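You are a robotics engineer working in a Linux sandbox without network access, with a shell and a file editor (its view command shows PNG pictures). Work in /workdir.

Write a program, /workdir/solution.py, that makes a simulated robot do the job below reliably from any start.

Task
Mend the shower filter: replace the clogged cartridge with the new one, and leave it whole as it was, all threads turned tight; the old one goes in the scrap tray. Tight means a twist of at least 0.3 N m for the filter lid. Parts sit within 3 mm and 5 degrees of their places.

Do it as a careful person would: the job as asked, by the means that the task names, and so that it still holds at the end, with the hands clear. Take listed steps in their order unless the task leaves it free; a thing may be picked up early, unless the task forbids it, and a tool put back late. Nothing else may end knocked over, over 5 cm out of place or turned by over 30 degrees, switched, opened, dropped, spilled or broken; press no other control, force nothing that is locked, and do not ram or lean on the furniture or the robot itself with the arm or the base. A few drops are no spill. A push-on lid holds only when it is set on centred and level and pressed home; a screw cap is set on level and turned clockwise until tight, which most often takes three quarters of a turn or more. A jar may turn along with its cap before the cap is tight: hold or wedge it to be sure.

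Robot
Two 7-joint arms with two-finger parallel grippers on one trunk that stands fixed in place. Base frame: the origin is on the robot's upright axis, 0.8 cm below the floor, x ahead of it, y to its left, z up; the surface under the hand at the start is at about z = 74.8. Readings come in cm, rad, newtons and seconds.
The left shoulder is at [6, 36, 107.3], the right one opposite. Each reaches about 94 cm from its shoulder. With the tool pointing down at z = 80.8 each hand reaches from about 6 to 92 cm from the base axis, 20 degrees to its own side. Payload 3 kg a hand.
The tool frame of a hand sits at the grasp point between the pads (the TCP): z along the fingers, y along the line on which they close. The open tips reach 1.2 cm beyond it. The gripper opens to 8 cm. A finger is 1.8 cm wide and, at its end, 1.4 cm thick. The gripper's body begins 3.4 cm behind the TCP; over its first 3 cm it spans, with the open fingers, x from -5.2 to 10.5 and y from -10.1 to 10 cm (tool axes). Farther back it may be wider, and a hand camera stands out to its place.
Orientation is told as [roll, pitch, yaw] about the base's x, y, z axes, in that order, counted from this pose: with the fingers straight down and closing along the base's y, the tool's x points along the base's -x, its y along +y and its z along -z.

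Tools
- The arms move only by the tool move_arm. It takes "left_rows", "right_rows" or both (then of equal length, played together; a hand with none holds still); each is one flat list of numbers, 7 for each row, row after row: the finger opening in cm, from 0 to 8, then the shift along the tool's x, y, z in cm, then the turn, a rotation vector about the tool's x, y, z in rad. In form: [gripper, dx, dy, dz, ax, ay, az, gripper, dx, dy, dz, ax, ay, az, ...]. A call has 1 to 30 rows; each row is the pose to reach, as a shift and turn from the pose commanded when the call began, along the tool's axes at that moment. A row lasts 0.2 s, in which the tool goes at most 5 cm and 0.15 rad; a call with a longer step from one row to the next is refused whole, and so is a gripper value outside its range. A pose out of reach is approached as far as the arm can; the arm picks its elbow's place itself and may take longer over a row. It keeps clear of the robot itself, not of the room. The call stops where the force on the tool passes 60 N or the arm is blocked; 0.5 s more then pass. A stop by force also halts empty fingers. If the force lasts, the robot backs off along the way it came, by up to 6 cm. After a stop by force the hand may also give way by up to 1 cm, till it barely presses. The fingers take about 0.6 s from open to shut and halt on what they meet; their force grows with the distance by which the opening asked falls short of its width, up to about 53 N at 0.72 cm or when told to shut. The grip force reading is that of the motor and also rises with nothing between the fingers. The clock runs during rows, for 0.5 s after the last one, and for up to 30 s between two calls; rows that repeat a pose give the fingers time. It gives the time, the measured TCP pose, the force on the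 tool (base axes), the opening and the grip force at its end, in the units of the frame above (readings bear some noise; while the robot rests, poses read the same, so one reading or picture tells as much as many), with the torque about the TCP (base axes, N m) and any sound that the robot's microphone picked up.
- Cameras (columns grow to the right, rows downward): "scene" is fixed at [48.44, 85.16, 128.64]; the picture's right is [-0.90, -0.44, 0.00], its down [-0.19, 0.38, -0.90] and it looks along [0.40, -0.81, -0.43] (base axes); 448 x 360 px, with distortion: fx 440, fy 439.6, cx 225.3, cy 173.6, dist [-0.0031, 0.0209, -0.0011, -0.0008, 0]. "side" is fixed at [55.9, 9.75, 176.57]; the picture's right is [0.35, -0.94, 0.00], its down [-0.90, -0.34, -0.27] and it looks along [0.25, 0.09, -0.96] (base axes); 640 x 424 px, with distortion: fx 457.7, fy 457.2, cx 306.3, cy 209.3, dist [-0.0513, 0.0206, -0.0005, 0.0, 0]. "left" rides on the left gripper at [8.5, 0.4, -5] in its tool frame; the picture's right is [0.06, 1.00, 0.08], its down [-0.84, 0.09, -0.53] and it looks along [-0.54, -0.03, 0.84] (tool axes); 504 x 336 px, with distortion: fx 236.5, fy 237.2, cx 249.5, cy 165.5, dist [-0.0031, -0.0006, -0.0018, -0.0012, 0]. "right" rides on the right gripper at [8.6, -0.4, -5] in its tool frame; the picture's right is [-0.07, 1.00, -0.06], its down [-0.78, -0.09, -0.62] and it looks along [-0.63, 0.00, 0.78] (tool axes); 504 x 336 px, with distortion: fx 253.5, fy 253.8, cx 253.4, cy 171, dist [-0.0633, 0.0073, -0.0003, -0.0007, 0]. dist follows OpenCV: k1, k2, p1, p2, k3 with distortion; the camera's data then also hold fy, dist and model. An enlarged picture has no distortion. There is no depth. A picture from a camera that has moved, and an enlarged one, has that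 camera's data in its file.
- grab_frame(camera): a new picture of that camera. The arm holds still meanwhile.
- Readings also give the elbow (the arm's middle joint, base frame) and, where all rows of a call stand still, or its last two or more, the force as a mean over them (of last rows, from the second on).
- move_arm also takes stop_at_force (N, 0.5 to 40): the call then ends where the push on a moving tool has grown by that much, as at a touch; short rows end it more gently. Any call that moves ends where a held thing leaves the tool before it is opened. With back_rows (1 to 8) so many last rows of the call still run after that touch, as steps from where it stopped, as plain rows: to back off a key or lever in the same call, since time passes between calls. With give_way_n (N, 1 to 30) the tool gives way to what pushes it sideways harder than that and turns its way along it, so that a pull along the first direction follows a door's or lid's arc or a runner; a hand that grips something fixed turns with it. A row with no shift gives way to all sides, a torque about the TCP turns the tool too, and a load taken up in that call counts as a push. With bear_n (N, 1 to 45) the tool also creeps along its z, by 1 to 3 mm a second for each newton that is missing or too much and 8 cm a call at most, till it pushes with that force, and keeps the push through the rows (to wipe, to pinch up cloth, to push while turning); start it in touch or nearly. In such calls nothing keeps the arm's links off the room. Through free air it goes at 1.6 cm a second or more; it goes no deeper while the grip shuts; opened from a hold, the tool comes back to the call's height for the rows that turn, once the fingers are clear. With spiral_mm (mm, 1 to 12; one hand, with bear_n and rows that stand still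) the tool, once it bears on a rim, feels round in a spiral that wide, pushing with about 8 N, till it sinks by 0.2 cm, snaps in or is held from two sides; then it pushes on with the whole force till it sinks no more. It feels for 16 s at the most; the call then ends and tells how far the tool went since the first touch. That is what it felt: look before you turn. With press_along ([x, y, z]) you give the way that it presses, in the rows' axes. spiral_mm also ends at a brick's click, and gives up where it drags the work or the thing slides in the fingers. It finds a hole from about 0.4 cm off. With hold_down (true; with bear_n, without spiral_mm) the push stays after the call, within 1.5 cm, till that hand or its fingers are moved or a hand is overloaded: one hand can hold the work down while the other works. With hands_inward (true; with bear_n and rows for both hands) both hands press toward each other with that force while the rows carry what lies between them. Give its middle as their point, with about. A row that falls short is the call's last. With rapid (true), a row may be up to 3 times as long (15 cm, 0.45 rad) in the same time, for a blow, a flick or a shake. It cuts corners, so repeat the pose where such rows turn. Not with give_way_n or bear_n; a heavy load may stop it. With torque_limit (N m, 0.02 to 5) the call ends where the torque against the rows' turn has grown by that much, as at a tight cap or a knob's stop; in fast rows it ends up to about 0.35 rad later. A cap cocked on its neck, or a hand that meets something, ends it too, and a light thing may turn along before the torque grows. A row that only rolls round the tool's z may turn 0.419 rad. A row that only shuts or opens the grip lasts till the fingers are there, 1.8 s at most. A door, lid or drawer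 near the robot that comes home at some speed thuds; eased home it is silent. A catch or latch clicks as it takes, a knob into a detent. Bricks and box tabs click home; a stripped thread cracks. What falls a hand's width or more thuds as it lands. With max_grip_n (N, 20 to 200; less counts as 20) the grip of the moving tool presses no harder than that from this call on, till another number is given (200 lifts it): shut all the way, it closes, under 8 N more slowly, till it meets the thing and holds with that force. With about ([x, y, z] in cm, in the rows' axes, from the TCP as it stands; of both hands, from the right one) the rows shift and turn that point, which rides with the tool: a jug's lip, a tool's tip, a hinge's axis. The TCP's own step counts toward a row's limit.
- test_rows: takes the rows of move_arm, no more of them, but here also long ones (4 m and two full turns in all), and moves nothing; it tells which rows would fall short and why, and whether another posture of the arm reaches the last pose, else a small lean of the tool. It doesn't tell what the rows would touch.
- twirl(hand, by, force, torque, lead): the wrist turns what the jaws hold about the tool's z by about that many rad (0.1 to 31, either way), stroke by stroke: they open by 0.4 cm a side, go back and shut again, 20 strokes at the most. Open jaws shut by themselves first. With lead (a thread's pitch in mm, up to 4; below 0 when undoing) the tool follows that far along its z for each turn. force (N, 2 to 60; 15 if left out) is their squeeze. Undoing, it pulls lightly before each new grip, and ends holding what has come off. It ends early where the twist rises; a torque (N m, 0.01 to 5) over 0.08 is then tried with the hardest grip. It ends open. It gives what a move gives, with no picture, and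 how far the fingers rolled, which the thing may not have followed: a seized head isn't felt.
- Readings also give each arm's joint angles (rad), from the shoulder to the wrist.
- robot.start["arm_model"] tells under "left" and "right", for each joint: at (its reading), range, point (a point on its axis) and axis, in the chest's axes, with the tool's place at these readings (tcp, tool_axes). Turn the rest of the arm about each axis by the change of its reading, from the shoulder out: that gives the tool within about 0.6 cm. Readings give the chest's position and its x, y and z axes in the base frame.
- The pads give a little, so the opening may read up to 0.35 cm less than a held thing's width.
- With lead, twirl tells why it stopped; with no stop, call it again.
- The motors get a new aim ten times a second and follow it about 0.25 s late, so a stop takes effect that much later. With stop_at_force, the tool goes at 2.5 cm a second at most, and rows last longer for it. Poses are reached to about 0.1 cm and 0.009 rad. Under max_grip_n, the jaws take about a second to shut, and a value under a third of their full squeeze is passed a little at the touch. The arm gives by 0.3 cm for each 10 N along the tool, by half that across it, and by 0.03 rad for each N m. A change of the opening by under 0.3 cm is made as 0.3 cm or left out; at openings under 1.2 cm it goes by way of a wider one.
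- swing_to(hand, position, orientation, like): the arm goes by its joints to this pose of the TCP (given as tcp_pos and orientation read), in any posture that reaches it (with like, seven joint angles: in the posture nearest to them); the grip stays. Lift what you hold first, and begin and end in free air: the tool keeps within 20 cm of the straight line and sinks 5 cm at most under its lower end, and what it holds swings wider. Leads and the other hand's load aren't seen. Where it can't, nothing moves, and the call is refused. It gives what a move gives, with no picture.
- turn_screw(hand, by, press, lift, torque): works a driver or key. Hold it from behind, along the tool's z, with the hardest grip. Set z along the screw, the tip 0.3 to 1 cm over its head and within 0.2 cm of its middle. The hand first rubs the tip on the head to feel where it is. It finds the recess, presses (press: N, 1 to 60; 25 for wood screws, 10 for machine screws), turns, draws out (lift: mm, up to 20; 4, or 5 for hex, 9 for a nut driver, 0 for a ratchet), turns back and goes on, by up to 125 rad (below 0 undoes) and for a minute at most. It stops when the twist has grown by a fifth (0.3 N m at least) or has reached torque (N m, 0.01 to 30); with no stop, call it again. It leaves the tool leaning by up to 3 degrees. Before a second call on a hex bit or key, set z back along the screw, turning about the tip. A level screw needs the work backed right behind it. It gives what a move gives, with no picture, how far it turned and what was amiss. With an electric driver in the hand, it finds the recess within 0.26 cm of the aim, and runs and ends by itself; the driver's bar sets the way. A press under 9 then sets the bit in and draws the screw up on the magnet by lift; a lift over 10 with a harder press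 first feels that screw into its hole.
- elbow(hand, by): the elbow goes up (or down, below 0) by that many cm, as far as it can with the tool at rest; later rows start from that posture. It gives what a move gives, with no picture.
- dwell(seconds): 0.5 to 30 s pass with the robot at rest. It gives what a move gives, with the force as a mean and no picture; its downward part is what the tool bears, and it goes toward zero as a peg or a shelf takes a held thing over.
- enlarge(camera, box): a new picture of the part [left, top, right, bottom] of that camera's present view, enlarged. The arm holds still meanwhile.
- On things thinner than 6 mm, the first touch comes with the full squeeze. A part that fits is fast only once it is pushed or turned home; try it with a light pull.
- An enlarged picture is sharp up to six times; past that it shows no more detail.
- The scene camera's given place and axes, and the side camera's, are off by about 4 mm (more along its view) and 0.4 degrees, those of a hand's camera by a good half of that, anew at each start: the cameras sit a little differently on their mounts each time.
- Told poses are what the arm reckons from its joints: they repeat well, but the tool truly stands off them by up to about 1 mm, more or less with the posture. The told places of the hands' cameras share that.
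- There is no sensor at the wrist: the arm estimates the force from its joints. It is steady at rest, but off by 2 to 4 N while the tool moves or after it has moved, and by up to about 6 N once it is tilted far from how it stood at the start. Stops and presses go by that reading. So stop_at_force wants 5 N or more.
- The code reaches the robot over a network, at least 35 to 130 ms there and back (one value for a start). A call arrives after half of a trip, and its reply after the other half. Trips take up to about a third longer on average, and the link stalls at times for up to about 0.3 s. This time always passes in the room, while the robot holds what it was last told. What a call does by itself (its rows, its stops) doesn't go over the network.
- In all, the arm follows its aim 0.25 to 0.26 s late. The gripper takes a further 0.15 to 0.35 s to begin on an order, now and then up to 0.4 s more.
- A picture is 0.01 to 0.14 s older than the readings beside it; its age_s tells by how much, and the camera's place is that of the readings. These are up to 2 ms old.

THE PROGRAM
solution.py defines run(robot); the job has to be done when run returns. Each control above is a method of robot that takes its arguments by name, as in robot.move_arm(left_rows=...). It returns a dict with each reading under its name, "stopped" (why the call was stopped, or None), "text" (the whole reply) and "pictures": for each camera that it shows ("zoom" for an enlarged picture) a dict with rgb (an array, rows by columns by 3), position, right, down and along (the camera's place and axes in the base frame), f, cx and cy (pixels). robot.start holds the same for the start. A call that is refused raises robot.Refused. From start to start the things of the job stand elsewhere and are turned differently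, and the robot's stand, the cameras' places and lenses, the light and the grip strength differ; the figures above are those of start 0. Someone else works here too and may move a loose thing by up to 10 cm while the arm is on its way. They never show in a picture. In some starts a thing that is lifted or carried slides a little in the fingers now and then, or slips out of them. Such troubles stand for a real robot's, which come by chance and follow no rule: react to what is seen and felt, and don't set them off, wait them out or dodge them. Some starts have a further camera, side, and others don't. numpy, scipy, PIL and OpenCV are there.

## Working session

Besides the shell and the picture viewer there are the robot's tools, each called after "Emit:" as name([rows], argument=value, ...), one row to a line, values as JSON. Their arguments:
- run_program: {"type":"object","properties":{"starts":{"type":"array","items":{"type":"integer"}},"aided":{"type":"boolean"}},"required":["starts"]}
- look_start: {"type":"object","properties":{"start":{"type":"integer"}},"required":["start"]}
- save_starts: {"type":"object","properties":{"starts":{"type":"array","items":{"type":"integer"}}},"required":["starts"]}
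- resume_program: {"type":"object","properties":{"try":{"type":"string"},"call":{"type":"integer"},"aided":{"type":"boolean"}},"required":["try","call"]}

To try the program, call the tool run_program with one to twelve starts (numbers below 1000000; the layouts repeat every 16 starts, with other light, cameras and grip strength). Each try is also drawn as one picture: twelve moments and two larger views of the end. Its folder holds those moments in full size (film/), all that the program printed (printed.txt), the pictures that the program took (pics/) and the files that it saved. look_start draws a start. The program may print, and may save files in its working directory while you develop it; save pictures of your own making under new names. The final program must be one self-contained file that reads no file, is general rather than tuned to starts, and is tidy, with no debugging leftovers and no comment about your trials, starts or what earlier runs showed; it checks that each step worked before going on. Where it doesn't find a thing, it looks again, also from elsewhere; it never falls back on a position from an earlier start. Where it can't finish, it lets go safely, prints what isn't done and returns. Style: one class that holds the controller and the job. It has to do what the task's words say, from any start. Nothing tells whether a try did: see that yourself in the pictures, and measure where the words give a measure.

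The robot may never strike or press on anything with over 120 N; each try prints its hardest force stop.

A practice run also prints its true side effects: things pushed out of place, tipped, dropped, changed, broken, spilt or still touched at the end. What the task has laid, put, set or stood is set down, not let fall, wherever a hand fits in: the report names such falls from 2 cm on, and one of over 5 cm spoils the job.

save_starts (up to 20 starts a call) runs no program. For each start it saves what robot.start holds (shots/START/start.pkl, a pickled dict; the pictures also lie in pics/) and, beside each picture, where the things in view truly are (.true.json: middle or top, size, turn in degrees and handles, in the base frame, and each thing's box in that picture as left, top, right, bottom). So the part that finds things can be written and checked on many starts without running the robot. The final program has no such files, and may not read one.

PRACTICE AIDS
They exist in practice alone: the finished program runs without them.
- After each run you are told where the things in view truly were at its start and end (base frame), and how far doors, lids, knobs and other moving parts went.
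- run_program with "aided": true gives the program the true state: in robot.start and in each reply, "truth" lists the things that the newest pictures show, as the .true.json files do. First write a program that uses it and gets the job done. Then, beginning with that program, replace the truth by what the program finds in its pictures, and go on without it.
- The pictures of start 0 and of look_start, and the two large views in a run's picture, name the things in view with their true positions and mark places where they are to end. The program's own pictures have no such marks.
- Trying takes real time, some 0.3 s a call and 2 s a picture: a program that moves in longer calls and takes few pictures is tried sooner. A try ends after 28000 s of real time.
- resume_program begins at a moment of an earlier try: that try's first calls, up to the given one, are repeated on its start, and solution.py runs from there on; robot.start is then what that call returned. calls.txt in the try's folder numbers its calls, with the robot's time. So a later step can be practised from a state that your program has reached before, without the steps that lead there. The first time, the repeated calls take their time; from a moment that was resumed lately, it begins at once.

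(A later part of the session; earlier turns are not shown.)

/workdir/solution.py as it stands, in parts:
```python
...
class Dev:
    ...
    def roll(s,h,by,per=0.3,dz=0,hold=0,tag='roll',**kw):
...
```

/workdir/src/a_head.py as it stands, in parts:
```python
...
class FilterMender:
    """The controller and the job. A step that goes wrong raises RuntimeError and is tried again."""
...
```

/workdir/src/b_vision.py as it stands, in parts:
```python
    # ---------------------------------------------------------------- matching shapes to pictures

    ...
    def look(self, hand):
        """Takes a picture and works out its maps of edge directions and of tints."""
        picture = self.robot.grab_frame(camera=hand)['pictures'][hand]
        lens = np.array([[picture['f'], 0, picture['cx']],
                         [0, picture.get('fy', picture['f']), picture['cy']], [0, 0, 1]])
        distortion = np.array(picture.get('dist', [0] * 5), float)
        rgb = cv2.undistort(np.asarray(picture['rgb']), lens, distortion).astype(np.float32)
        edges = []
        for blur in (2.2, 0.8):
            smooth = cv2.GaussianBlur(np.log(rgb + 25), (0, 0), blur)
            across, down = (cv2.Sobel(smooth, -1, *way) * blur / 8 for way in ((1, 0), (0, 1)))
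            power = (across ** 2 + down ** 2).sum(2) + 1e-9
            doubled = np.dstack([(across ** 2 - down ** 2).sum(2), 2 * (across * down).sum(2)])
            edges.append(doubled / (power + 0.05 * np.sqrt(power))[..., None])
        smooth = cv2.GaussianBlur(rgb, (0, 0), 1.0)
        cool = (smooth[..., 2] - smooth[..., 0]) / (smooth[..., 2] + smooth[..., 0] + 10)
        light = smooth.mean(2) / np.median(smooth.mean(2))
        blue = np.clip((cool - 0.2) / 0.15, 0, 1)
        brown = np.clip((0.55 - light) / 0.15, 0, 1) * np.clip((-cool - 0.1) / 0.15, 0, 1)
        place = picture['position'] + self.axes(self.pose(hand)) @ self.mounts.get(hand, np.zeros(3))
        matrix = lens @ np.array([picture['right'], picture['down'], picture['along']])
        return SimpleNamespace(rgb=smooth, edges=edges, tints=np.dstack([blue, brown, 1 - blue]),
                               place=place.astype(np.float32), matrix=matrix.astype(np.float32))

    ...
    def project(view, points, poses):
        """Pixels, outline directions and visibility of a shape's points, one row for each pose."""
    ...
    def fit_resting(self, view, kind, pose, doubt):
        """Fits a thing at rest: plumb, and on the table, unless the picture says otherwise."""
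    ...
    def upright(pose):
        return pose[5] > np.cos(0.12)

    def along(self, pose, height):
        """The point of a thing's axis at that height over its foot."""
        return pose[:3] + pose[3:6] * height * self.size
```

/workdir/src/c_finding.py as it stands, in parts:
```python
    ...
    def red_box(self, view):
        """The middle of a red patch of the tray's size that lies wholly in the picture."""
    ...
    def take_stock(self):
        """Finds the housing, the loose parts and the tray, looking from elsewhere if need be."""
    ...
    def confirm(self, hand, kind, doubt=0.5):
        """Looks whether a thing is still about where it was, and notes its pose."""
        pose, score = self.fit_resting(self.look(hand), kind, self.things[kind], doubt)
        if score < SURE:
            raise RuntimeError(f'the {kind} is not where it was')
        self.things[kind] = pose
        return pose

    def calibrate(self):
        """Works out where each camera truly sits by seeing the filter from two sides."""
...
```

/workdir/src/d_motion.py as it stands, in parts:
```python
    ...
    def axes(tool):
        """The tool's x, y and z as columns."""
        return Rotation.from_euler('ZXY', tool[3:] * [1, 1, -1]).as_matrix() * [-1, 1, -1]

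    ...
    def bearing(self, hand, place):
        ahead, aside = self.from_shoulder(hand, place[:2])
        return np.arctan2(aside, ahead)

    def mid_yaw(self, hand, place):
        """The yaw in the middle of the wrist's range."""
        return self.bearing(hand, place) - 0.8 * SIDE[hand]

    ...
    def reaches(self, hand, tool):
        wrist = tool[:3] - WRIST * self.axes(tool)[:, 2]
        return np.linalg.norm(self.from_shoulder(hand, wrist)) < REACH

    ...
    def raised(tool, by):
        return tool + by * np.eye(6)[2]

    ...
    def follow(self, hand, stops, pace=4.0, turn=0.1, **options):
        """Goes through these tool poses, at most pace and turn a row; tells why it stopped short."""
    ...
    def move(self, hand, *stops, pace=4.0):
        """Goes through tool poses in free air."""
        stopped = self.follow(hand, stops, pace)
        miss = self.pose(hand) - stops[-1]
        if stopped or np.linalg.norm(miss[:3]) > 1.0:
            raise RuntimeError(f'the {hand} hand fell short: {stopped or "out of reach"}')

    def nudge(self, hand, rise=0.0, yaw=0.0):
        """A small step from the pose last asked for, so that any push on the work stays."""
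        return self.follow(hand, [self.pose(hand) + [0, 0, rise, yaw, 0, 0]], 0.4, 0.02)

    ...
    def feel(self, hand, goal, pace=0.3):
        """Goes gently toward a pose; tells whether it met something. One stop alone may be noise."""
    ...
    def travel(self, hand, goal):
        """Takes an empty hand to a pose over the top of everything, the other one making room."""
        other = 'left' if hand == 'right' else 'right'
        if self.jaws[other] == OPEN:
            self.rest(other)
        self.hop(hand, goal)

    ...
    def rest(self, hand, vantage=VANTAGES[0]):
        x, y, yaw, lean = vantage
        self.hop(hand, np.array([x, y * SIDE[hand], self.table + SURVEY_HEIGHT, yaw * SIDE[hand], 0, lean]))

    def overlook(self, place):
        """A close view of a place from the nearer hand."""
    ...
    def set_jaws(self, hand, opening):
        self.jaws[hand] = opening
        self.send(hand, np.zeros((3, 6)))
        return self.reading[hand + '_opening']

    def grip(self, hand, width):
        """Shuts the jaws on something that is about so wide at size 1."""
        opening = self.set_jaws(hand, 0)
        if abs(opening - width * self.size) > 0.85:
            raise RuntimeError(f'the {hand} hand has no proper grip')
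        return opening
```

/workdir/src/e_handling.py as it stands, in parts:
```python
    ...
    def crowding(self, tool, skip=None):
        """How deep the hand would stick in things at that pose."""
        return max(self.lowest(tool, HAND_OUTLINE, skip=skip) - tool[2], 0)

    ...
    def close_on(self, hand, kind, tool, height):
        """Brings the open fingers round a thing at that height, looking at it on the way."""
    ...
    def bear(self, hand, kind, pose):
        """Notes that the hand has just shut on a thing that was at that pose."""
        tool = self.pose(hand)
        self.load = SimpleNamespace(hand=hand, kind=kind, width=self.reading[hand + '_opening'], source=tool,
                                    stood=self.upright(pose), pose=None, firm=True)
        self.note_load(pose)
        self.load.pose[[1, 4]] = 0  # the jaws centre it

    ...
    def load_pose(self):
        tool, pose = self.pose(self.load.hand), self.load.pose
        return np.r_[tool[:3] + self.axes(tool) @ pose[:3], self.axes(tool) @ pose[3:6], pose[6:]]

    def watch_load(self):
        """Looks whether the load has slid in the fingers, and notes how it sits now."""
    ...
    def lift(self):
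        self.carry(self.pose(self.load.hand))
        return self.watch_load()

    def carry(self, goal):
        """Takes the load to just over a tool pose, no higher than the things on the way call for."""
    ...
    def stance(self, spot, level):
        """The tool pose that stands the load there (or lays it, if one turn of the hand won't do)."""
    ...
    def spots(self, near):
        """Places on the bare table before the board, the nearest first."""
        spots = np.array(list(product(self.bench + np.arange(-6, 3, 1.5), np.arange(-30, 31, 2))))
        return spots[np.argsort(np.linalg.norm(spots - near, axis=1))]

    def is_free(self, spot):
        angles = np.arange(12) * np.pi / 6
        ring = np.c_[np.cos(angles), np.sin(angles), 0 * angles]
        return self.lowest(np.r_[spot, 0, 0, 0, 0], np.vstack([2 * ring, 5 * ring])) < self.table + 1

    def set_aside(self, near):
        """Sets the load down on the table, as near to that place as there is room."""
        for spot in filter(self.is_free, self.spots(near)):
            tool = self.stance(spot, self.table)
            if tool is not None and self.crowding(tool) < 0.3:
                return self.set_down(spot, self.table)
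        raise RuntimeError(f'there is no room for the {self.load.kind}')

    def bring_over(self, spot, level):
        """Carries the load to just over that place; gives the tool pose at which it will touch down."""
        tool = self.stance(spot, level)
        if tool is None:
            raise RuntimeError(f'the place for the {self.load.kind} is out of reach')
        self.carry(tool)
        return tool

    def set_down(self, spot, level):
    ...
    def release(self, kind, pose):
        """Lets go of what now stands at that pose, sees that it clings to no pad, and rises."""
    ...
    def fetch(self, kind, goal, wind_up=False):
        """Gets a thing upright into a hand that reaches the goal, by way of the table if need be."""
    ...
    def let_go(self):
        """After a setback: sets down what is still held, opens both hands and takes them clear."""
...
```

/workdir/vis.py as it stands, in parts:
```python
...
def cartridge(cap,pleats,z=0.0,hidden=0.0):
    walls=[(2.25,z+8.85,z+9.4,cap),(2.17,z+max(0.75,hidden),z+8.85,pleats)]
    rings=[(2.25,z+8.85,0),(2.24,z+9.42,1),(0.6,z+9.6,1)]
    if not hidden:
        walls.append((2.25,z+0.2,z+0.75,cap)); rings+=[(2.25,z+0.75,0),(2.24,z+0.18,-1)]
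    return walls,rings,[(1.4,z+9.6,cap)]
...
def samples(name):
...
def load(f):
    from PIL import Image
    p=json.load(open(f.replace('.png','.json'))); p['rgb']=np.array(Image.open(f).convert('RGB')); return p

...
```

```bash
cd /workdir && cat > src/f_twohands.py <<'EOF'
    # ---------------------------------------------------------------- work on the housing

    def holding_pose(self, spot, back=0.5):
        """The left hand lies flat: under the lid if there is one, else clear of a rising cartridge."""
        height, lean = (4.95, -1.43) if self.body == 'filter' else (5.55, -1.55)
        return np.array([spot[0], spot[1] + back, self.table + height, QUARTER, 0, lean])

    def twisting_pose(self, pose, swing, back=0.25):
        """The right hand leans away from the left one's camera."""
        tool = np.r_[self.along(pose, 9.7 + pose[7]), QUARTER + swing, 0, 0.92]
        tool[:3] -= back * self.axes(tool)[:, 2]
        return tool

    def is_workable(self, spot, for_holding):
        """Whether both hands get at the housing when it stands there."""
        if not all(self.reaches(hand, np.r_[spot, self.table + TRAVEL_HEIGHT, 0, 0, 0]) for hand in SIDE):
            return False
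        pose = np.r_[spot, self.table, UP, self.size, 0]
        tools = [self.holding_pose(spot, back) for back in (0.5, 4, 8)]
        tools += [self.twisting_pose(pose, swing) for swing in (-SWING, 0, SWING)]
        return not for_holding or spot[0] < self.bench + 3 and max(self.crowding(t, self.body) for t in tools) < 0.2

    def settle(self, for_holding):
        """Sees that the housing stands where it can be worked on."""
        pose = self.things[self.body]
        if not (self.upright(pose) and pose[2] < self.table + 0.8 and self.is_workable(pose[:2], for_holding)):
            spot = self.work_spot()
            self.fetch(self.body, spot)
            self.set_down(spot, self.table)

    def work_spot(self):
        for spot in self.spots((self.bench, 0)):
            if self.is_free(spot) and self.is_workable(spot, True):
                return spot
        raise RuntimeError('there is no room to work on the housing')

    def hold_housing(self):
        self.settle(True)
        self.travel('left', self.holding_pose(self.things[self.body], 8))
        pose = self.confirm('left', self.body)
        self.move('left', self.holding_pose(pose, 5.5))
        if self.feel('left', self.holding_pose(pose), 0.5):
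            raise RuntimeError('the left hand met something before the housing')
        self.grip('left', BODY_WIDTH)
        pose[0] = self.pose('left')[0]

    def leave_housing(self):
        self.set_jaws('left', OPEN)
        self.move('left', self.raised(self.holding_pose(self.things[self.body], 8), 1), pace=1.5)
        self.rest('left')

    def held_twisting(self, way, strokes):
        """Holds the housing and grips the lid anew for each stroke; way 1 undoes it, -1 does it up.

        Gives the pose at which each stroke is to end, and the twist that is read before it.
        """
        self.hold_housing()
        pose = self.things['filter']
        self.travel('right', self.twisting_pose(pose, -way * SWING, 7))
        if self.feel('right', self.twisting_pose(pose, -way * SWING), 0.5):
            raise RuntimeError('the right hand met something before the lid')
        for _ in range(strokes):
            bias = self.twist()
            self.grip('right', 2 * KINDS['lid'].radius)
            yield self.twisting_pose(pose, way * SWING), bias
            pose[7] = np.clip(pose[7] + way * 2 * SWING * LEAD, 0, 0.8)
            self.set_jaws('right', OPEN)
            self.move('right', self.twisting_pose(pose, -way * SWING))

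    def end_twisting(self):
        self.set_jaws('right', OPEN)
        self.move('right', self.twisting_pose(self.things['filter'], self.pose('right')[3] - QUARTER, 8), pace=1.5)
        self.leave_housing()

    def twist(self):
        """The twist between the two hands; above zero it tightens the lid."""
        return (self.reading['right_moment'][2] - self.reading['left_moment'][2]) / 2

    def loosen_lid(self):
        for stroke, (end, bias) in enumerate(self.held_twisting(1, self.held_strokes + 6), 1):
            self.follow('right', [end], turn=0.06)
            if stroke >= self.held_strokes and bias - self.twist() < LOOSE:
                return self.end_twisting()
        raise RuntimeError('the lid does not come loose')

    def tighten_lid(self):
        """Turns till the twist is well over what is asked, or the pads slip under a good one."""
        snug = 0
        for end, bias in self.held_twisting(-1, 25):
            self.follow('right', [end], turn=0.05, torque_limit=SNUG)
            twists = [self.twist() - bias]
            while min(twists[-2:]) < TIGHT and self.pose('right')[3] > end[3] + 0.03 and len(twists) < 40:
                self.nudge('right', yaw=-0.03)
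                twists.append(self.twist() - bias)
            snug = snug + 1 if twists[-1] > SNUG else 0
            if min(twists[-2:]) >= TIGHT or snug == 2:
                return self.end_twisting()
        raise RuntimeError('the lid does not get tight')

    def spin_lid(self, hand, way, enough):
        """Spins the gripped lid from above, pressing the housing to the table so that it stays.

        Goes on till the lid has gone far enough along the thread or goes no further; gives how far.
        """
        spot = self.pose(hand)[:2]
        middle, gone = self.mid_yaw(hand, spot), 0.0
        for stroke in range(8):
            if stroke:
                self.set_jaws(hand, OPEN)
                self.roll(hand, middle - way * ROLL)
                self.move(hand, np.r_[spot, self.pose(hand)[2], middle - way * ROLL, 0, 0])
                self.grip(hand, 2 * KINDS['lid'].radius)
            self.nudge(hand, rise=-0.6)
            height = self.pose(hand)[2]
            self.roll(hand, middle + way * ROLL, LEAD * self.size, 0.25)
            went = way * (self.pose(hand)[2] - height)
            self.nudge(hand, rise=0.6 - way * (2 * ROLL * LEAD * self.size - went))
            gone += went
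            if gone > enough or (stroke and went < 0.08):
                break
        return gone

    def grip_lid_from_above(self, hand, way):
        yaw = self.mid_yaw(hand, self.things['filter']) - way * ROLL
        self.close_on(hand, 'filter', np.r_[0, 0, 0, yaw, 0, 0], KINDS['filter'].grip + self.things['filter'][7])
        self.grip(hand, 2 * KINDS['lid'].radius)

    def take_off(self, hand):
        """Notes that the gripped lid or cartridge now goes with the hand, not with the housing."""
        part, pose = CARRIES[self.body], self.things.pop(self.body)
        self.bear(hand, part, np.r_[self.along(pose, SEAT[part] + pose[7]), pose[3:7], 0])
        self.body = STATES[self.stage + 1]
        self.things[self.body] = np.r_[pose[:7], 0]

    def put_on(self, part):
        """Fetches the cartridge or the lid and lowers it home; gives the hand and the joint pose."""
        hand = self.fetch(part, self.things[self.body][:2], wind_up=part == 'lid')
        housing = self.things[self.body]
        self.bring_over(housing[:2], self.along(housing, KINDS[self.body].height)[2])
        housing, score = self.fit_resting(self.watch_load(), 'flank', housing, 0.4)
        if score < LIKELY or not self.upright(housing):
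            raise RuntimeError('the housing is not where it was')
        self.things[self.body] = housing
        seat = self.along(housing, SEAT[part])[2]
        entered = (RIM - SEAT[part] - (0.15 if part == 'lid' else 3)) * self.size
        home = self.stance(housing[:2], seat + 6)
        for aside in [(0, 0), *(reach * np.array([np.cos(a), np.sin(a)]) for reach, a in
                                zip(np.linspace(0.25, 0.6, 10), 2.4 * np.arange(10)))]:
            tool = home + [*aside, -6, 0, 0, 0]
            self.move(hand, np.r_[tool[:2], self.pose(hand)[2], tool[3:]])
            self.feel(hand, self.raised(tool, -0.5), 0.4)
            proud = self.pose(hand)[2] - tool[2]
            if proud < entered:
                del self.things[self.body]
                self.body = STATES[self.stage + 1]
                self.things[self.body] = np.r_[self.load_pose()[:2], housing[2:7], max(proud, 0) / self.size]
                return hand
            self.nudge(hand, rise=0.9)
        raise RuntimeError(f'the {part} does not go on the housing')

    def press_home(self):
        """Presses the new cartridge into its seat with the shut fingertips."""
        self.settle(False)
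        hand = 'left'
        yaw = self.bearing(hand, self.things['loaded'])
        self.travel(hand, np.r_[self.along(self.things['loaded'], 15 + self.things['loaded'][7]), yaw, 0, 0])
        seated = self.along(self.confirm(hand, 'loaded'), KINDS['loaded'].height) + TIP * UP
        self.set_jaws(hand, 0)
        self.move(hand, np.r_[seated[:2], self.pose(hand)[2], yaw, 0, 0])
        bias = self.reading[hand + '_force'][2]
        self.feel(hand, np.r_[seated - UP, yaw, 0, 0])
        for _ in range(12):
            lacking = PRESS - (self.reading[hand + '_force'][2] - bias)
            tool = self.pose(hand)
            if lacking < 2 or self.follow(hand, [np.r_[seated[:2], tool[2] - min(lacking / 25, 0.8), tool[3:]]], 0.3):
                break
        proud = self.pose(hand)[2] - seated[2]
        self.nudge(hand, rise=5)
        self.set_jaws(hand, OPEN)
        if abs(proud) > 0.3:
            raise RuntimeError('the new cartridge is not in its seat')

EOF
cat > src/g_job.py <<'EOF'
    # ---------------------------------------------------------------- the job

    def get_ready(self):
        """Feels the table's height, stands the filter before the robot and checks the cameras on it."""
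        if self.bench is None:
            self.bench = self.things['filter'][0] - 14.5
            spot = self.work_spot()
            self.travel('left', np.r_[spot, TABLE + TIP + 4, 0, 0, 0])
            if not self.feel('left', np.r_[spot, TABLE + TIP - 4, 0, 0, 0]):
                self.bench = None
                raise RuntimeError('the table is not to be felt')
            self.table = self.pose('left')[2] - TIP
        if self.size_doubt:
            self.home = self.things['filter'][:2]
        self.settle(True)
        self.calibrate()

    def open_filter(self):
        if self.body == 'filter':
            if self.held_strokes:
                self.loosen_lid()
                self.held_strokes = 0
            self.settle(False)
            self.grip_lid_from_above('right', 1)
            self.things['filter'][7] += self.spin_lid('right', 1, np.inf)
            self.confirm('right', 'filter', 0.3)
            self.take_off('right')
            view, housing = self.lift(), self.things['clogged']
            hanging = housing + np.eye(8)[2] * (self.pose('right') - self.load.source)[2]
            stays, hangs = (self.fit(view, 'flank', pose, 0.2 * np.eye(3))[1] for pose in (housing, hanging))
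            if hangs > stays:
                self.held_strokes = 8
                raise RuntimeError('the lid is still on its thread')
            self.set_aside(self.lid_place())
        elif not self.upright(self.things['lid']) or np.linalg.norm(self.things['lid'][:2] - self.lid_place()) > 5:
            self.fetch('lid', self.lid_place())
            self.set_aside(self.lid_place())

    def lid_place(self):
        return np.array([self.bench - 1.5, -20])

    def pull_old(self):
        """Holds the housing and draws the old cartridge out of it."""
        self.hold_housing()
        tool = np.r_[self.along(self.things['clogged'], RIM) + 1.7 * UP, QUARTER, 0, 0.6]
        self.travel('right', tool - np.r_[5 * self.axes(tool)[:, 2], 0, 0, 0])
        self.feel('right', tool, 0.5)
        self.grip('right', 2 * KINDS['old'].radius)
        self.take_off('right')
        self.nudge('right', rise=4)
        self.watch_load()
        self.carry(tool + [3, -7, 0, 0, 0, 0])
        self.leave_housing()

    def discard_old(self):
        if self.body == 'clogged':
            self.pull_old()
        elif not self.old_is_in_tray():
            self.fetch('old', self.tray)
        if self.load:
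            self.set_down(self.tray, self.table + TRAY_FLOOR)
            view = self.overlook(self.tray)
            tray = self.red_box(view)
            self.things['old'], score = self.fit_resting(view, 'old', self.things['old'], 0.4)
            if tray is None or np.linalg.norm(tray - self.tray) > 2 or score < LIKELY or not self.old_is_in_tray():
                raise RuntimeError('the old cartridge is not to be seen in the tray')

    def old_is_in_tray(self):
        pose = self.things['old']
        middle = self.along(pose, KINDS['old'].height / 2)
        low = pose[2] < self.table + TRAY_RIM - 1.5 if self.upright(pose) else middle[2] < self.table + TRAY_RIM + 0.3
        return low and np.linalg.norm(middle[:2] - self.tray) < 2.5

    def insert_new(self):
        if self.body == 'housing':
            self.settle(False)
            self.nudge(self.put_on('new'), rise=0.2)
            self.release('loaded', self.things['loaded'])
        self.press_home()

    def close_filter(self):
        self.settle(False)
        hand = 'right'
        if self.body == 'loaded':
            hand = self.put_on('lid')
            if abs(self.pose(hand)[5]) > 0.04:
                self.release('filter', self.things['filter'])
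            self.load = None
        if self.things['filter'][7] > 0.3:
            if self.jaws[hand] == OPEN:
                self.grip_lid_from_above(hand, -1)
            gone = self.spin_lid(hand, -1, 0.35 * self.size)
            self.set_jaws(hand, OPEN)
            if gone < 0.1:
                raise RuntimeError('the thread has not caught')
            self.things['filter'][7] -= gone
        self.tighten_lid()
        pose, score = self.fit_resting(self.overlook(self.things['filter']), 'filter', self.things['filter'], 0.4)
        if score < SURE or pose[7] > 0.25:
            raise RuntimeError('the lid is not down on its seat')
        self.things['filter'] = pose

    def put_back(self):
        if not self.upright(self.things['filter']) or np.linalg.norm(self.things['filter'][:2] - self.home) > 1:
            self.fetch('filter', self.home)
            self.set_down(self.home, self.table + BOARD)

    def attempt(self, step):
        """Does a step; after a setback it lets go, sees how things stand and goes on from there."""
        for tried in range(ATTEMPTS):
            try:
                if tried or not self.things:
                    self.let_go()
                    self.take_stock()
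                step()
                return True
            except (RuntimeError, self.robot.Refused) as setback:
                print(f'Setback: {setback}.')
        return False

    def mend(self):
        steps = [(0, self.get_ready, 'getting the filter'), (0, self.open_filter, 'taking the lid off'),
                 (1, self.discard_old, 'putting the old cartridge in the tray'),
                 (2, self.insert_new, 'seating the new cartridge'),
                 (3, self.close_filter, 'screwing the lid tight'), (4, self.put_back, 'putting the filter back')]
        undone = []
        for self.stage, step, words in steps:
            if undone or not self.attempt(step):
                undone.append(words)
        try:
            self.let_go()
        except (RuntimeError, self.robot.Refused):
            undone.append('taking the hands clear')
        print(f'Not done: {", ".join(undone)}.' if undone else 'The filter is mended.')


def run(robot):
    FilterMender(robot).mend()
EOF
cat > devtail.py <<'EOF'


# ======== development wrapper
import time as _time, traceback as _tb, builtins as _b, pickle as _pk, sys as _sys
_log=open('log.txt','w'); _depth=[0]; _truth={}; _n=[0]; _T=[0]
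def L(*a): _log.write(' '*_depth[0]+' '.join(map(str,a))+'\n'); _log.flush()
def print(*a): L('PRINT',*a); _b.print(f'[{_n[0]}]',*a)
def F(x):
    if isinstance(x,np.ndarray): return '['+' '.join('%.2f'%v for v in x.ravel()[:9])+']'
    if isinstance(x,(float,np.floating)): return '%.2f'%x
    if isinstance(x,(tuple,list)): return '('+','.join(F(v) for v in x[:4])+')'
    if isinstance(x,SimpleNamespace): return '<>'
    return str(x)[:60] if not callable(x) else x.__name__
_NAME={'lid':'filter lid','new':'new cartridge','old':'clogged cartridge'}
def TR(kind):
    t=_truth.get(_NAME.get(kind,'filter housing'))
    s='' if not t else f"truth@{t['n']} {t['centre'][:2]} foot {t['foot_top_z'][0]} tilt {t['tilt']} yaw {t['yaw']}"
    if kind in CARRIES:
        t=_truth.get(_NAME[CARRIES[kind]])
        if t: s+=f" | part@{t['n']} foot {t['foot_top_z'][0]} yaw {t['yaw']}"
    return s
class _Spy:
    def __init__(s,r): s.r=r; s.start=r.start; s.Refused=r.Refused; s.note(r.start)
    def note(s,r):
        for t in r.get('truth') or []:
            if 'centre' in t: _truth[t['name']]=dict(t,n=_n[0])
    def grab_frame(s,camera):
        r=s.r.grab_frame(camera=camera); _n[0]+=1; s.note(r); L(f'#{_n[0]} pic',camera); return r
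    def move_arm(s,**k):
        r=s.r.move_arm(**k); _n[0]+=1; s.note(r); h='left' if 'left_rows' in k else 'right'
        extra=[l for l in r['text'].split('\n') if not l.startswith(('left_','right_','chest','t:')) and 'joints allow' not in l and 'stopped in' not in l]
        L(f"#{_n[0]} t{r['t']} {h[0]} n{len(k[h+'_rows'])//7}",r[h+'_tcp_pos'],r[h+'_orientation'],'F',r[h+'_force'],'tw %.2f'%((r['right_moment'][2]-r['left_moment'][2])/2),'o',r[h+'_opening'],(r['stopped'] or '')[:90],*[e[:120] for e in extra])
        return r
def _wrap(name,kindarg=None):
    f=getattr(FilterMender,name)
    def g(self,*a,**k):
        quiet=_sys._getframe(1).f_code.co_name=='candidates' or (name=='fit' and _sys._getframe(1).f_code.co_name=='fit_resting')
        if quiet: return f(self,*a,**k)
        if kindarg is None: L('>',name,*map(F,a))
        _depth[0]+=1
        try: r=f(self,*a,**k)
        finally: _depth[0]-=1
        if kindarg is not None: L('=',name,a[kindarg],F(r),TR(a[kindarg]))
        elif name in('calibrate','get_ready'): L('=',name,{h:F(m) for h,m in self.mounts.items()},'table',self.table,'size',self.size,{k:t['size'] for k,t in _truth.items()})
        elif name=='take_stock': L('= stock',self.body,{k:F(p) for k,p in self.things.items()},F(self.tray),{k:(t['centre'],t['tilt']) for k,t in _truth.items()})
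        elif r is not None and name in('spin_lid','red_box','find'): L('=',name,F(r))
        return r
    g.__name__=name; setattr(FilterMender,name,g)
for _m in 'get_ready open_filter discard_old insert_new close_filter put_back take_stock calibrate find red_box take set_down release let_go hold_housing leave_housing loosen_lid tighten_lid spin_lid put_on press_home pull_old lift'.split(): _wrap(_m)
_wrap('fit_resting',1); _wrap('fit',1)
def _hook(m): pass
def run(robot):
    t=_time.time(); m=FilterMender(_Spy(robot)); _hook(m)
    try: m.mend()
    except Exception: L(_tb.format_exc()); raise
    finally: L('real',round(_time.time()-t),'cpu',round(_time.process_time()))
EOF
cat > build.sh <<'EOF'
#!/bin/bash
cd /workdir; cat src/*.py > final.py
if [ "$1" = final ]; then cp final.py solution.py; else cat final.py devtail.py $1 > solution.py; fi
python3 -m py_compile solution.py && wc -l final.py
EOF
chmod +x build.sh; ./build.sh; python3 -m pyflakes final.py 2>&1 | head
```

```text
1045 final.py
python3.13: No module named pyflakes
```

Emit:
run_program(starts=[0], aided=true)

```text
start 0: the program ran to its end; ended at 720 s after 394 calls; force stops 2, the hardest at 78 N; side effects: filter housing was pushed out of place; picture: runs/019_start0/film.png
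truly, at the start (base frame, cm): new cartridge middle [74.9, 33.3, 80.8], turned -83.0 degrees; filter lid middle [78.9, 15.1, 86.1], turned -121.0 degrees; scrap tray top [82.0, -5.0, 76.4], turned 97.0 degrees; scrap tray middle [82.0, -5.0, 77.6], turned 97.0 degrees; filter housing middle [78.9, 15.1, 80.1], turned -74.0 degrees
truly, at the end (base frame, cm): new cartridge middle [74.9, 33.3, 80.8], turned -83.0 degrees; filter lid middle [65.9, 0.4, 84.9], turned -127.0 degrees; scrap tray top [82.0, -5.0, 76.4], turned 97.0 degrees; shower filter kit board middle [81.0, 12.8, 75.4], turned -83.0 degrees; filter housing middle [65.9, 0.4, 78.9], turned -76.0 degrees; scrap tray middle [82.0, -5.0, 77.6], turned 97.0 degrees
[58] Setback: the left hand fell short: the arm does not follow.
[93] Setback: the left hand fell short: stopped in row 4 (left hand): the force on the tool passed its limit at 78 N (the readings are from after the stop); the commanded pose is now the measured one.
[133] Setback: the fingers met something over the lid.
[170] Setback: the right hand fell short: stopped in row 5 (right hand): the force on the tool passed its limit at 64 N (the readings are from after the stop); the commanded pose is now the measured one.
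[219] Setback: the lid is not where it was.
[256] Setback: the fingers met something over the lid.
[294] Setback: the fingers met something over the lid.
[329] Setback: the left hand fell short: out of reach.
[355] Setback: the lid is not where it was.
[393] Setback: the fingers met something over the lid.
[394] Not done: taking the lid off, putting the old cartridge in the tray, seating the new cartridge, screwing the lid tight, putting the filter back.
```

```bash
cd /workdir && cut -c1-200 runs/019_start0/log.txt | head -150; tail -1 runs/019_start0/log.txt
```

```text
> let_go
 #1 t2.1 r n7 [61.96, -30.99, 105.8] [0.0, 0.0, 0.0] F [0.4, -0.9, -0.3] tw 0.07 o 8.0 
 #2 t3.7 l n5 [61.97, 31.01, 105.77] [0.001, 0.0, 0.0] F [-0.5, -0.1, 0.6] tw 0.17 o 8.0 
> take_stock
 #3 pic right
 #4 pic left
 > find (filter) (<>,<>)
  #5 t8.3 l n8 [76.67, 15.49, 96.84] [-0.002, -0.002, -0.279] F [-1.3, -1.0, 1.7] tw 0.04 o 8.0 
  #6 pic left
  = fit_resting filter ([79.23 14.97 75.24 0.00 0.00 1.00 1.03 0.46],0.89) truth@6 [78.9, 15.1] foot 76.0 tilt 0 yaw -74.0 | part@6 foot 83.2 yaw -121.0
 = find filter
 > find (new) (<>,<>)
  #7 t11.9 l n7 [72.72, 33.55, 96.88] [0.0, -0.002, -0.042] F [3.2, -0.8, -1.4] tw 0.18 o 8.0 
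  #8 pic left
  = fit_resting new ([75.22 33.26 75.39 0.00 0.00 1.00 1.03 0.00],0.85) truth@8 [74.9, 33.3] foot 76.0 tilt 0 yaw -83.0
 = find new
 > red_box <>
 = red_box [82.14 -4.62]
 #9 t13.8 l n6 [62.07, 30.93, 105.77] [-0.002, 0.001, 0.0] F [0.6, 1.3, 1.6] tw -0.02 o 8.0 
 #10 t16.5 r n10 [75.33, -7.46, 96.8] [0.002, -0.002, 0.391] F [-0.6, -0.1, 0.1] tw 0.02 o 8.0 
 #11 pic right
 > red_box <>
 = red_box [82.30 -4.79]
= stock filter {'filter': '[79.23 14.97 75.24 0.00 0.00 1.00 1.03 0.46]', 'new': '[75.22 33.26 75.39 0.00 0.00 1.00 1.03 0.00]'} [82.30 -4.79] {'new cartridge': ([74.9, 33.3, 80.8], 0), 'filter lid': 
> get_ready
 #12 t19.3 r n10 [62.06, -30.98, 105.86] [0.0, 0.0, 0.002] F [0.4, 0.4, -0.8] tw 0.07 o 8.0 
 #13 t22.9 l n15 [64.82, 0.04, 79.9] [0.003, -0.002, 0.002] F [0.3, 0.9, 0.3] tw 0.12 o 8.0 
 #14 t26.6 l n24 [64.73, 0.06, 76.04] [0.001, -0.002, 0.002] F [-0.1, 0.9, 0.3] tw 0.07 o 8.0 stopped in row 16 (left hand): the force on the tool changed by as much as was asked; the 
 #15 t27.8 l n21 [64.7, 0.08, 76.03] [0.0, -0.002, 0.001] F [-0.3, 0.2, 0.8] tw 0.04 o 8.0 stopped in row 3 (left hand): the force on the tool changed by as much as was asked; the c
 > take filter [64.73 0.00] False
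  #16 t31.2 l n14 [79.31, 14.92, 90.98] [0.003, 0.002, -0.279] F [0.1, -1.0, 1.9] tw 0.09 o 8.0 
  #17 pic left
  = fit_resting filter ([79.04 15.01 75.44 0.00 0.00 1.00 1.02 0.61],0.88) truth@17 [78.9, 15.1] foot 76.0 tilt 0 yaw -74.0 | part@17 foot 83.2 yaw -121.0
  #18 t32.1 l n1 [79.0, 15.03, 89.61] [0.001, 0.002, -0.279] F [2.3, -1.2, 0.0] tw -0.03 o 8.0 
  #19 t34.8 l n9 [79.14, 14.98, 85.61] [-0.002, 0.0, -0.279] F [1.3, -0.3, 0.4] tw 0.05 o 8.0 stopped in row 9 (left hand): the force on the tool changed by as much as was asked; the c
  #20 t35.9 l n3 [79.1, 15.0, 85.61] [-0.002, -0.005, -0.279] F [2.1, 0.4, 6.2] tw 0.04 o 8.0 
  #21 pic left
  = fit_resting filter ([78.93 15.03 75.81 0.00 0.00 1.00 1.02 -0.23],0.71) truth@21 [78.9, 15.1] foot 76.0 tilt 0 yaw -74.0 | part@21 foot 83.2 yaw -121.0
  #22 t38.1 l n3 [79.11, 15.0, 85.61] [-0.002, -0.005, -0.281] F [1.6, -1.9, 7.4] tw 0.01 o 6.08 
  > lift
   #23 t39.1 l n2 [78.95, 15.06, 85.9] [-0.007, 0.0, -0.279] F [0.7, 0.0, -1.7] tw 0.04 o 6.08 
   #24 pic left
   = fit filter ([78.58 15.10 76.23 0.01 0.01 1.00 1.00 -0.16],0.68) truth@24 [78.7, 15.1] foot 76.3 tilt 0 yaw -75.0 | part@24 foot 83.5 yaw -121.0
   = fit filter ([78.54 15.12 76.41 0.01 0.00 1.00 1.00 -0.24],0.71) truth@24 [78.7, 15.1] foot 76.3 tilt 0 yaw -75.0 | part@24 foot 83.5 yaw -121.0
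 > set_down [64.73 0.00] 74.83
  #25 t44.2 l n22 [64.97, -0.07, 86.43] [0.007, -0.003, -0.281] F [1.5, 0.8, -3.1] tw 0.09 o 6.08 
  #26 pic left
  = fit filter ([64.76 0.11 76.82 -0.00 -0.01 1.00 1.00 -0.15],0.56) truth@26 [64.8, 0.1] foot 76.8 tilt 0 yaw -75.0 | part@26 foot 84.0 yaw -121.0
  = fit filter ([64.78 0.03 76.57 0.04 -0.02 1.00 1.00 -0.20],0.63) truth@26 [64.8, 0.1] foot 76.8 tilt 0 yaw -75.0 | part@26 foot 84.0 yaw -121.0
  #27 t45.3 l n2 [64.53, 0.11, 86.69] [0.005, -0.048, -0.279] F [-1.2, 1.0, -3.4] tw 0.17 o 6.08 
  #28 t47.9 l n14 [64.51, 0.02, 84.51] [-0.002, -0.053, -0.279] F [0.7, 1.1, -3.2] tw 0.03 o 6.08 stopped in row 10 (left hand): the force on the tool changed by as much as was asked; the 
  #29 t49.2 l n10 [64.51, 0.06, 84.51] [-0.002, -0.051, -0.279] F [-0.5, 0.3, 0.6] tw -0.03 o 6.08 stopped in row 4 (left hand): the force on the tool changed by as much as was asked; the c
  > release filter [64.75 -0.05 74.65 -0.00 0.00 1.00 1.00 -0.20]
   #30 t50.8 l n3 [64.52, 0.05, 84.51] [-0.002, -0.051, -0.279] F [-0.3, 0.1, 2.7] tw -0.03 o 8.0 
   #31 pic left
   = fit_resting filter ([64.64 0.05 74.61 0.06 -0.03 1.00 1.00 -0.32],0.64) truth@31 [64.8, 0.0] foot 74.8 tilt 0 yaw -75.0 | part@31 foot 82.0 yaw -122.0
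   #32 t52.4 l n4 [64.49, 0.0, 90.5] [-0.002, -0.053, -0.279] F [0.7, 0.4, 1.3] tw 0.06 o 8.0 
 > calibrate
  #33 t55.3 l n12 [62.33, 31.09, 105.87] [-0.003, 0.003, -0.004] F [1.8, -1.5, -0.3] tw -0.07 o 8.0 
  #34 t58.3 r n12 [65.58, -0.33, 91.01] [0.0, -0.002, 0.135] F [-0.8, 0.6, -0.3] tw 0.07 o 8.0 
  #35 pic right
  = fit_resting filter ([64.57 -0.06 74.86 0.03 0.01 1.00 1.00 0.12],0.82) truth@35 [64.8, 0.0] foot 74.8 tilt 0 yaw -75.0 | part@35 foot 82.0 yaw -122.0
  #36 t59.6 l n3 [61.97, 31.0, 105.8] [-0.002, 0.005, -0.005] F [-1.2, -0.8, 0.7] tw 0.09 o 8.0 
  #37 t65.0 r n24 [65.13, -0.03, 96.81] [0.002, 0.002, 2.264] F [0.2, 0.5, 0.5] tw 0.01 o 8.0 
  #38 t66.7 r n5 [65.01, 0.11, 91.15] [-0.001, -0.003, 2.547] F [-0.8, -0.5, -0.1] tw 0.14 o 8.0 
  #39 pic right
  = fit_resting filter ([64.82 0.02 74.47 0.00 0.00 1.00 1.00 0.57],0.84) truth@39 [64.8, 0.0] foot 74.8 tilt 0 yaw -75.0 | part@39 foot 82.0 yaw -122.0
  #40 t72.4 r n24 [62.4, -26.29, 104.47] [0.003, -0.002, 0.388] F [0.3, 0.9, -0.7] tw 0.05 o 8.0 
  #41 t74.0 r n5 [62.03, -30.99, 105.8] [-0.004, 0.002, 0.002] F [-0.4, -0.3, -0.2] tw 0.02 o 8.0 
  #42 t76.9 l n12 [64.94, 0.03, 90.78] [0.002, -0.004, -0.145] F [-0.4, -0.4, 1.7] tw 0.09 o 8.0 
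  #43 pic left
  = fit_resting filter ([64.81 0.03 74.47 0.00 0.00 1.00 1.00 0.62],0.85) truth@43 [64.8, 0.0] foot 74.8 tilt 0 yaw -75.0 | part@43 foot 82.0 yaw -122.0
  #44 t82.4 l n24 [64.86, 0.13, 96.79] [0.0, 0.001, -2.26] F [1.1, 0.2, -0.6] tw 0.06 o 8.0 
  #45 t84.0 l n5 [64.8, -0.01, 90.87] [-0.004, 0.0, -2.548] F [1.0, -0.6, 0.8] tw 0.01 o 8.0 
  #46 pic left
  = fit_resting filter ([64.76 -0.05 74.29 0.00 0.00 1.00 1.00 0.80],0.87) truth@46 [64.8, 0.0] foot 74.8 tilt 0 yaw -75.0 | part@46 foot 82.0 yaw -122.0
 = calibrate {'right': '[-0.12 0.07 -0.17]', 'left': '[0.04 -0.04 -0.45]'} table 74.83 size 1.0033003300330035 {'new cartridge': [4.5, 4.5, 9.6], 'filter lid': [6.1, 6.1, 5.8], 'scrap tray': [13.1, 9.
= get_ready {'right': '[-0.12 0.07 -0.17]', 'left': '[0.04 -0.04 -0.45]'} table 74.83 size 1.0033003300330035 {'new cartridge': [4.5, 4.5, 9.6], 'filter lid': [6.1, 6.1, 5.8], 'scrap tray': [13.1, 9.3
> open_filter
 > loosen_lid
  > hold_housing
   #47 t89.8 l n24 [64.75, 3.15, 96.77] [-0.002, 0.562, -0.93] F [-1.4, 0.5, 1.2] tw 0.17 o 8.0 
   #48 t91.0 l n24 [64.65, 3.41, 96.75] [-0.005, 0.6, -0.813] F [1.6, -0.1, -1.2] tw 0.10 o 8.0  left hand out of reach, approached as far as the arm can: row 3 (row 3: the arm is stretched; short by 
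   #49 t91.9 l n24 [64.64, 3.51, 96.75] [-0.005, 0.602, -0.804] F [1.4, -0.6, -0.4] tw 0.07 o 8.0  left hand out of reach, approached as far as the arm can: row 1 (row 1: the arm is stretched; short b
   #50 t92.9 l n24 [64.57, 3.58, 96.75] [0.0, 0.607, -0.785] F [1.3, -0.9, 1.0] tw 0.10 o 8.0  left hand out of reach, approached as far as the arm can: row 1 (row 1: the arm is stretched; short by 0.
   #51 t93.7 l n24 [64.51, 3.72, 96.75] [0.0, 0.609, -0.775] F [-2.2, -0.4, -0.3] tw 0.15 o 8.0  left hand out of reach, approached as far as the arm can: row 1 (row 1: the arm is stretched; short by 
   #52 t94.5 l n24 [64.38, 3.76, 96.74] [-0.007, 0.611, -0.766] F [2.3, 1.4, -1.4] tw 0.07 o 8.0  left hand out of reach, approached as far as the arm can: row 1 (row 1: the arm is stretched; short by
   #53 t95.2 l n24 [64.34, 3.85, 96.75] [-0.004, 0.614, -0.749] F [1.6, -0.3, -0.8] tw 0.07 o 8.0  left hand out of reach, approached as far as the arm can: row 1 (row 1: the arm is stretched; short b
   #54 t96.0 l n24 [64.22, 3.92, 96.66] [-0.007, 0.621, -0.737] F [2.2, 0.3, -0.2] tw 0.04 o 8.0  left hand out of reach, approached as far as the arm can: row 1 (row 1: the arm is stretched; short by
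   #55 t96.8 l n24 [64.1, 4.01, 96.6] [-0.003, 0.627, -0.719] F [0.5, -0.6, 0.0] tw 0.18 o 8.0  left hand out of reach, approached as far as the arm can: row 1 (row 1: the arm is stretched; short by 0
   #56 t97.6 l n24 [64.07, 4.09, 96.64] [-0.004, 0.628, -0.71] F [-0.9, 0.9, -1.3] tw 0.15 o 8.0  left hand out of reach, approached as far as the arm can: row 1 (row 1: the arm is stretched; short by
   #57 t98.7 l n24 [63.93, 4.16, 96.68] [-0.004, 0.632, -0.696] F [-2.1, 2.2, -1.1] tw 0.12 o 8.0  left hand out of reach, approached as far as the arm can: row 1 (row 1: the arm is stretched; short b
   #58 t99.5 l n24 [63.73, 4.22, 96.62] [-0.009, 0.641, -0.683] F [0.0, 0.9, 0.2] tw 0.04 o 8.0  left hand out of reach, approached as far as the arm can: row 1 (row 1: the arm is stretched; short by 
PRINT Setback: the left hand fell short: the arm does not follow.
> let_go
 #59 t103.4 l n16 [61.99, 31.0, 105.8] [0.0, -0.002, -0.003] F [1.7, 1.3, -1.0] tw 0.14 o 8.0 
> take_stock
 #60 pic right
 #61 pic left
 > find (filter,clogged) (<>,<>)
  #62 t110.9 r n10 [74.55, -5.58, 96.85] [-0.002, -0.002, 0.419] F [-1.0, -1.0, 0.1] tw 0.10 o 8.0 
  #63 pic right
  = fit_resting filter ([84.02 -1.86 80.45 -0.94 -0.16 -0.30 1.00 -0.37],0.27) truth@63 [64.8, 0.0] foot 74.8 tilt 0 yaw -75.0 | part@63 foot 82.0 yaw -122.0
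  = fit_resting clogged ([85.38 -1.51 80.21 -0.92 -0.16 -0.36 1.00 -0.34],0.53) truth@63 [64.8, 0.0] foot 74.8 tilt 0 yaw -75.0
 = find clogged
 > find (lid) (<>,<>)
  #64 t117.0 r n10 [62.03, -31.0, 105.85] [0.003, -0.003, 0.0] F [-0.5, -0.5, -0.6] tw 0.11 o 8.0 
  #65 t118.9 l n7 [79.3, 34.0, 96.77] [0.0, -0.002, -0.031] F [0.1, -0.3, 1.3] tw 0.10 o 8.0 
  #66 pic left
  = fit_resting lid ([79.75 34.41 80.77 0.48 0.14 -0.87 1.00 0.00],0.34) truth@66 [64.8, 0.0] foot 82.0 tilt 0 yaw -122.0
  #67 t121.7 l n10 [64.61, 6.95, 96.92] [0.004, 0.002, -0.461] F [1.2, 0.6, 0.6] tw 0.18 o 8.0 
  #68 pic left
  = fit_resting lid ([68.12 5.18 80.97 0.32 0.58 -0.75 1.00 0.00],0.25) truth@68 [64.8, 0.0] foot 82.0 tilt 0 yaw -122.0
  #69 t124.2 l n9 [61.91, 31.01, 105.73] [-0.009, 0.002, 0.003] F [0.7, -1.1, -1.0] tw 0.03 o 8.0 
  #70 t126.6 r n9 [64.4, -6.56, 96.78] [0.002, 0.005, 0.468] F [-0.7, -1.6, -1.4] tw 0.07 o 8.0 
  #71 pic right
  = fit_resting lid ([64.86 -3.71 80.72 0.33 -0.53 -0.78 1.00 0.00],0.20) truth@71 [64.8, 0.0] foot 82.0 tilt 0 yaw -122.0
 #72 t129.2 r n9 [61.93, -31.08, 105.81] [0.0, -0.001, 0.002] F [0.2, -0.5, 0.6] tw 0.03 o 8.0 
 #73 t131.2 r n7 [54.0, -13.89, 105.86] [0.0, -0.004, -0.005] F [0.5, -0.5, 0.9] tw 0.10 o 8.0 
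 #74 t133.1 l n7 [54.02, 13.93, 105.76] [0.002, -0.002, -0.004] F [1.1, 0.5, 0.8] tw 0.11 o 8.0 
 #75 pic right
 #76 pic left
 > find (lid) (<>,<>)
  #77 t137.8 r n7 [62.03, -31.02, 105.87] [0.002, 0.0, -0.003] F [0.8, -0.3, 0.1] tw 0.00 o 8.0 
  #78 t140.1 l n8 [63.88, 2.85, 96.77] [0.003, 0.0, -0.52] F [-0.5, -1.7, 0.3] tw -0.04 o 8.0 
  #79 pic left
  = fit_resting lid ([65.09 -0.28 86.11 -0.01 0.05 -1.00 1.00 0.00],0.70) truth@79 [64.8, 0.0] foot 82.0 tilt 0 yaw -122.0
 = find lid
 > find (new) (<>,<>)
  #80 t144.2 l n10 [72.74, 33.56, 96.86] [0.002, 0.004, -0.035] F [0.0, 2.2, 0.3] tw 0.05 o 8.0 
  #81 pic left
  = fit_resting new ([75.13 33.24 76.17 0.00 0.00 1.00 1.00 0.00],0.84) truth@81 [74.9, 33.3] foot 76.0 tilt 0 yaw -83.0
 = find new
 > red_box <>
 = red_box [82.44 -4.43]
 #82 t146.3 l n6 [61.91, 31.01, 105.77] [-0.004, -0.003, -0.005] F [1.4, 0.0, 1.9] tw -0.04 o 8.0 
 #83 t149.6 r n10 [75.24, -7.38, 96.9] [0.002, 0.004, 0.394] F [0.4, 0.5, -1.0] tw 0.10 o 8.0 
 #84 pic right
 > red_box <>
 = red_box [82.38 -4.64]
= stock clogged {'clogged': '[85.38 -1.51 80.21 -0.92 -0.16 -0.36 1.00 -0.34]', 'lid': '[65.09 -0.28 86.11 -0.01 0.05 -1.00 1.00 0.00]', 'new': '[75.13 33.24 76.17 0.00 0.00 1.00 1.00 0.00]'} [82.38 -
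> open_filter
 > take lid [63.23 -20.00] False
  #85 t153.1 r n10 [62.02, -30.9, 105.7] [-0.002, -0.002, 0.002] F [0.1, -0.6, -0.4] tw 0.04 o 8.0 
  #86 t158.0 l n22 [65.05, -0.17, 88.97] [0.002, -0.452, -1.393] F [2.1, -0.3, 1.9] tw 0.03 o 8.0 
  #87 pic left
  = fit_resting lid ([64.68 0.48 86.53 0.00 -0.08 -1.00 1.00 0.00],0.89) truth@87 [64.8, 0.0] foot 82.0 tilt 0 yaw -122.0
  #88 t158.9 l n1 [64.64, 0.29, 87.91] [0.0, -0.452, -1.383] F [1.4, -0.7, 2.1] tw 0.03 o 8.0 
  #89 t161.5 l n9 [64.81, 0.28, 84.15] [0.003, -0.447, -1.391] F [0.3, -0.3, 1.9] tw 0.03 o 8.0 stopped in row 9 (left hand): the force on the tool changed by as much as was asked; the c
  #90 t162.8 l n4 [64.79, 0.24, 84.15] [-0.005, -0.451, -1.386] F [2.7, -0.2, 2.6] tw 0.15 o 8.0 stopped in row 4 (left hand): the force on the tool changed by as much as was asked; the c
real 592 cpu 115
```

```bash
cd /workdir && cat > off.py <<'EOF'
"""offline helpers around final.py"""
import json,glob,pickle,numpy as np,cv2,importlib
from PIL import Image
from types import SimpleNamespace
import final as S
def load(f):
    p=json.load(open(f.replace('.png','.json'))); p['rgb']=np.array(Image.open(f).convert('RGB')); p['position']=np.array(p['position']); return p
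class Fake:
    start={h+k:v for h in('left','right') for k,v in(('_tcp_pos',[60,0,100]),('_orientation',[0,0,0]))}
    def grab_frame(s,camera): return {'pictures':{camera:s.pic}}
def mender(size=1,table=74.8):
    m=S.FilterMender(Fake()); m.size=size; m.size_doubt=0; m.table=table; return m
def view(m,f,place=None):
    m.robot.pic=p=load(f); mo=m.mounts; m.mounts={}; v=m.look('left'); m.mounts=mo
    K=np.array([[p['f'],0,p['cx']],[0,p.get('fy',p['f']),p['cy']],[0,0,1]])
    v.raw=cv2.undistort(p['rgb'],K,np.array(p.get('dist',[0]*5),float))
    if place is not None: v.place=np.float32(place)
    return v
def draw(m,v,items,k=2,crop=None):
    im=cv2.resize(v.raw,None,fx=k,fy=k,interpolation=cv2.INTER_CUBIC); X=[];Y=[]
    for (kind,p),col in zip(items,[(0,255,0),(255,0,255),(255,255,0),(0,255,255)]*3):
        x,y,tx,ty,seen=m.project(v,m.samples[kind][0],np.atleast_2d(p).astype(np.float32)); X+=list(x[0]);Y+=list(y[0])
        for a,b,c,d,e in zip(x[0],y[0],tx[0],ty[0],seen[0]):
            n=3/np.hypot(c,d)
            if e and abs(a)<5000 and abs(b)<5000: cv2.line(im,(int((a+.5)*k-c*n),int((b+.5)*k-d*n)),(int((a+.5)*k+c*n),int((b+.5)*k+d*n)),col,1)
    if crop:
        cx,cy=(min(X)+max(X))/2*k,(min(Y)+max(Y))/2*k
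        im=cv2.getRectSubPix(im,(crop,crop),(float(cx),float(cy)))
    return im
def sheet(ims,cols,out='v/a.png'):
    ims=list(ims); ims+=[ims[0]*0]*(-len(ims)%cols)
    cv2.imwrite(out,np.vstack([np.hstack(ims[i:i+cols]) for i in range(0,len(ims),cols)])[...,::-1])
EOF
python3 - <<'EOF'
from off import *
m=mender(1.003)
ims=[]
for f,p in(('017_left',[78.9,15.1,76]),('021_left',[78.9,15.1,76]),('035_right',[64.8,0,74.8]),('079_left',[64.8,0,74.8])):
    v=view(m,f'runs/019_start0/pics/{f}.png'); ims.append(draw(m,v,[('filter',np.r_[p,0,0,1,1.003,0.3])],2.5 if '021' in f else 4,640))
sheet(ims,2)
EOF
```

```text
Traceback (most recent call last):
  File "<stdin>", line 5, in <module>
  File "/workdir/off.py", line 14, in view
    m.robot.pic=p=load(f); mo=m.mounts; m.mounts={}; v=m.look('left'); m.mounts=mo
                  ~~~~^^^
  File "/workdir/off.py", line 7, in load
    p=json.load(open(f.replace('.png','.json'))); p['rgb']=np.array(Image.open(f).convert('RGB')); p['position']=np.array(p['position']); return p
                ~~~~^^^^^^^^^^^^^^^^^^^^^^^^^^^
FileNotFoundError: [Errno 2] No such file or directory: 'runs/019_start0/pics/017_left.json'
```

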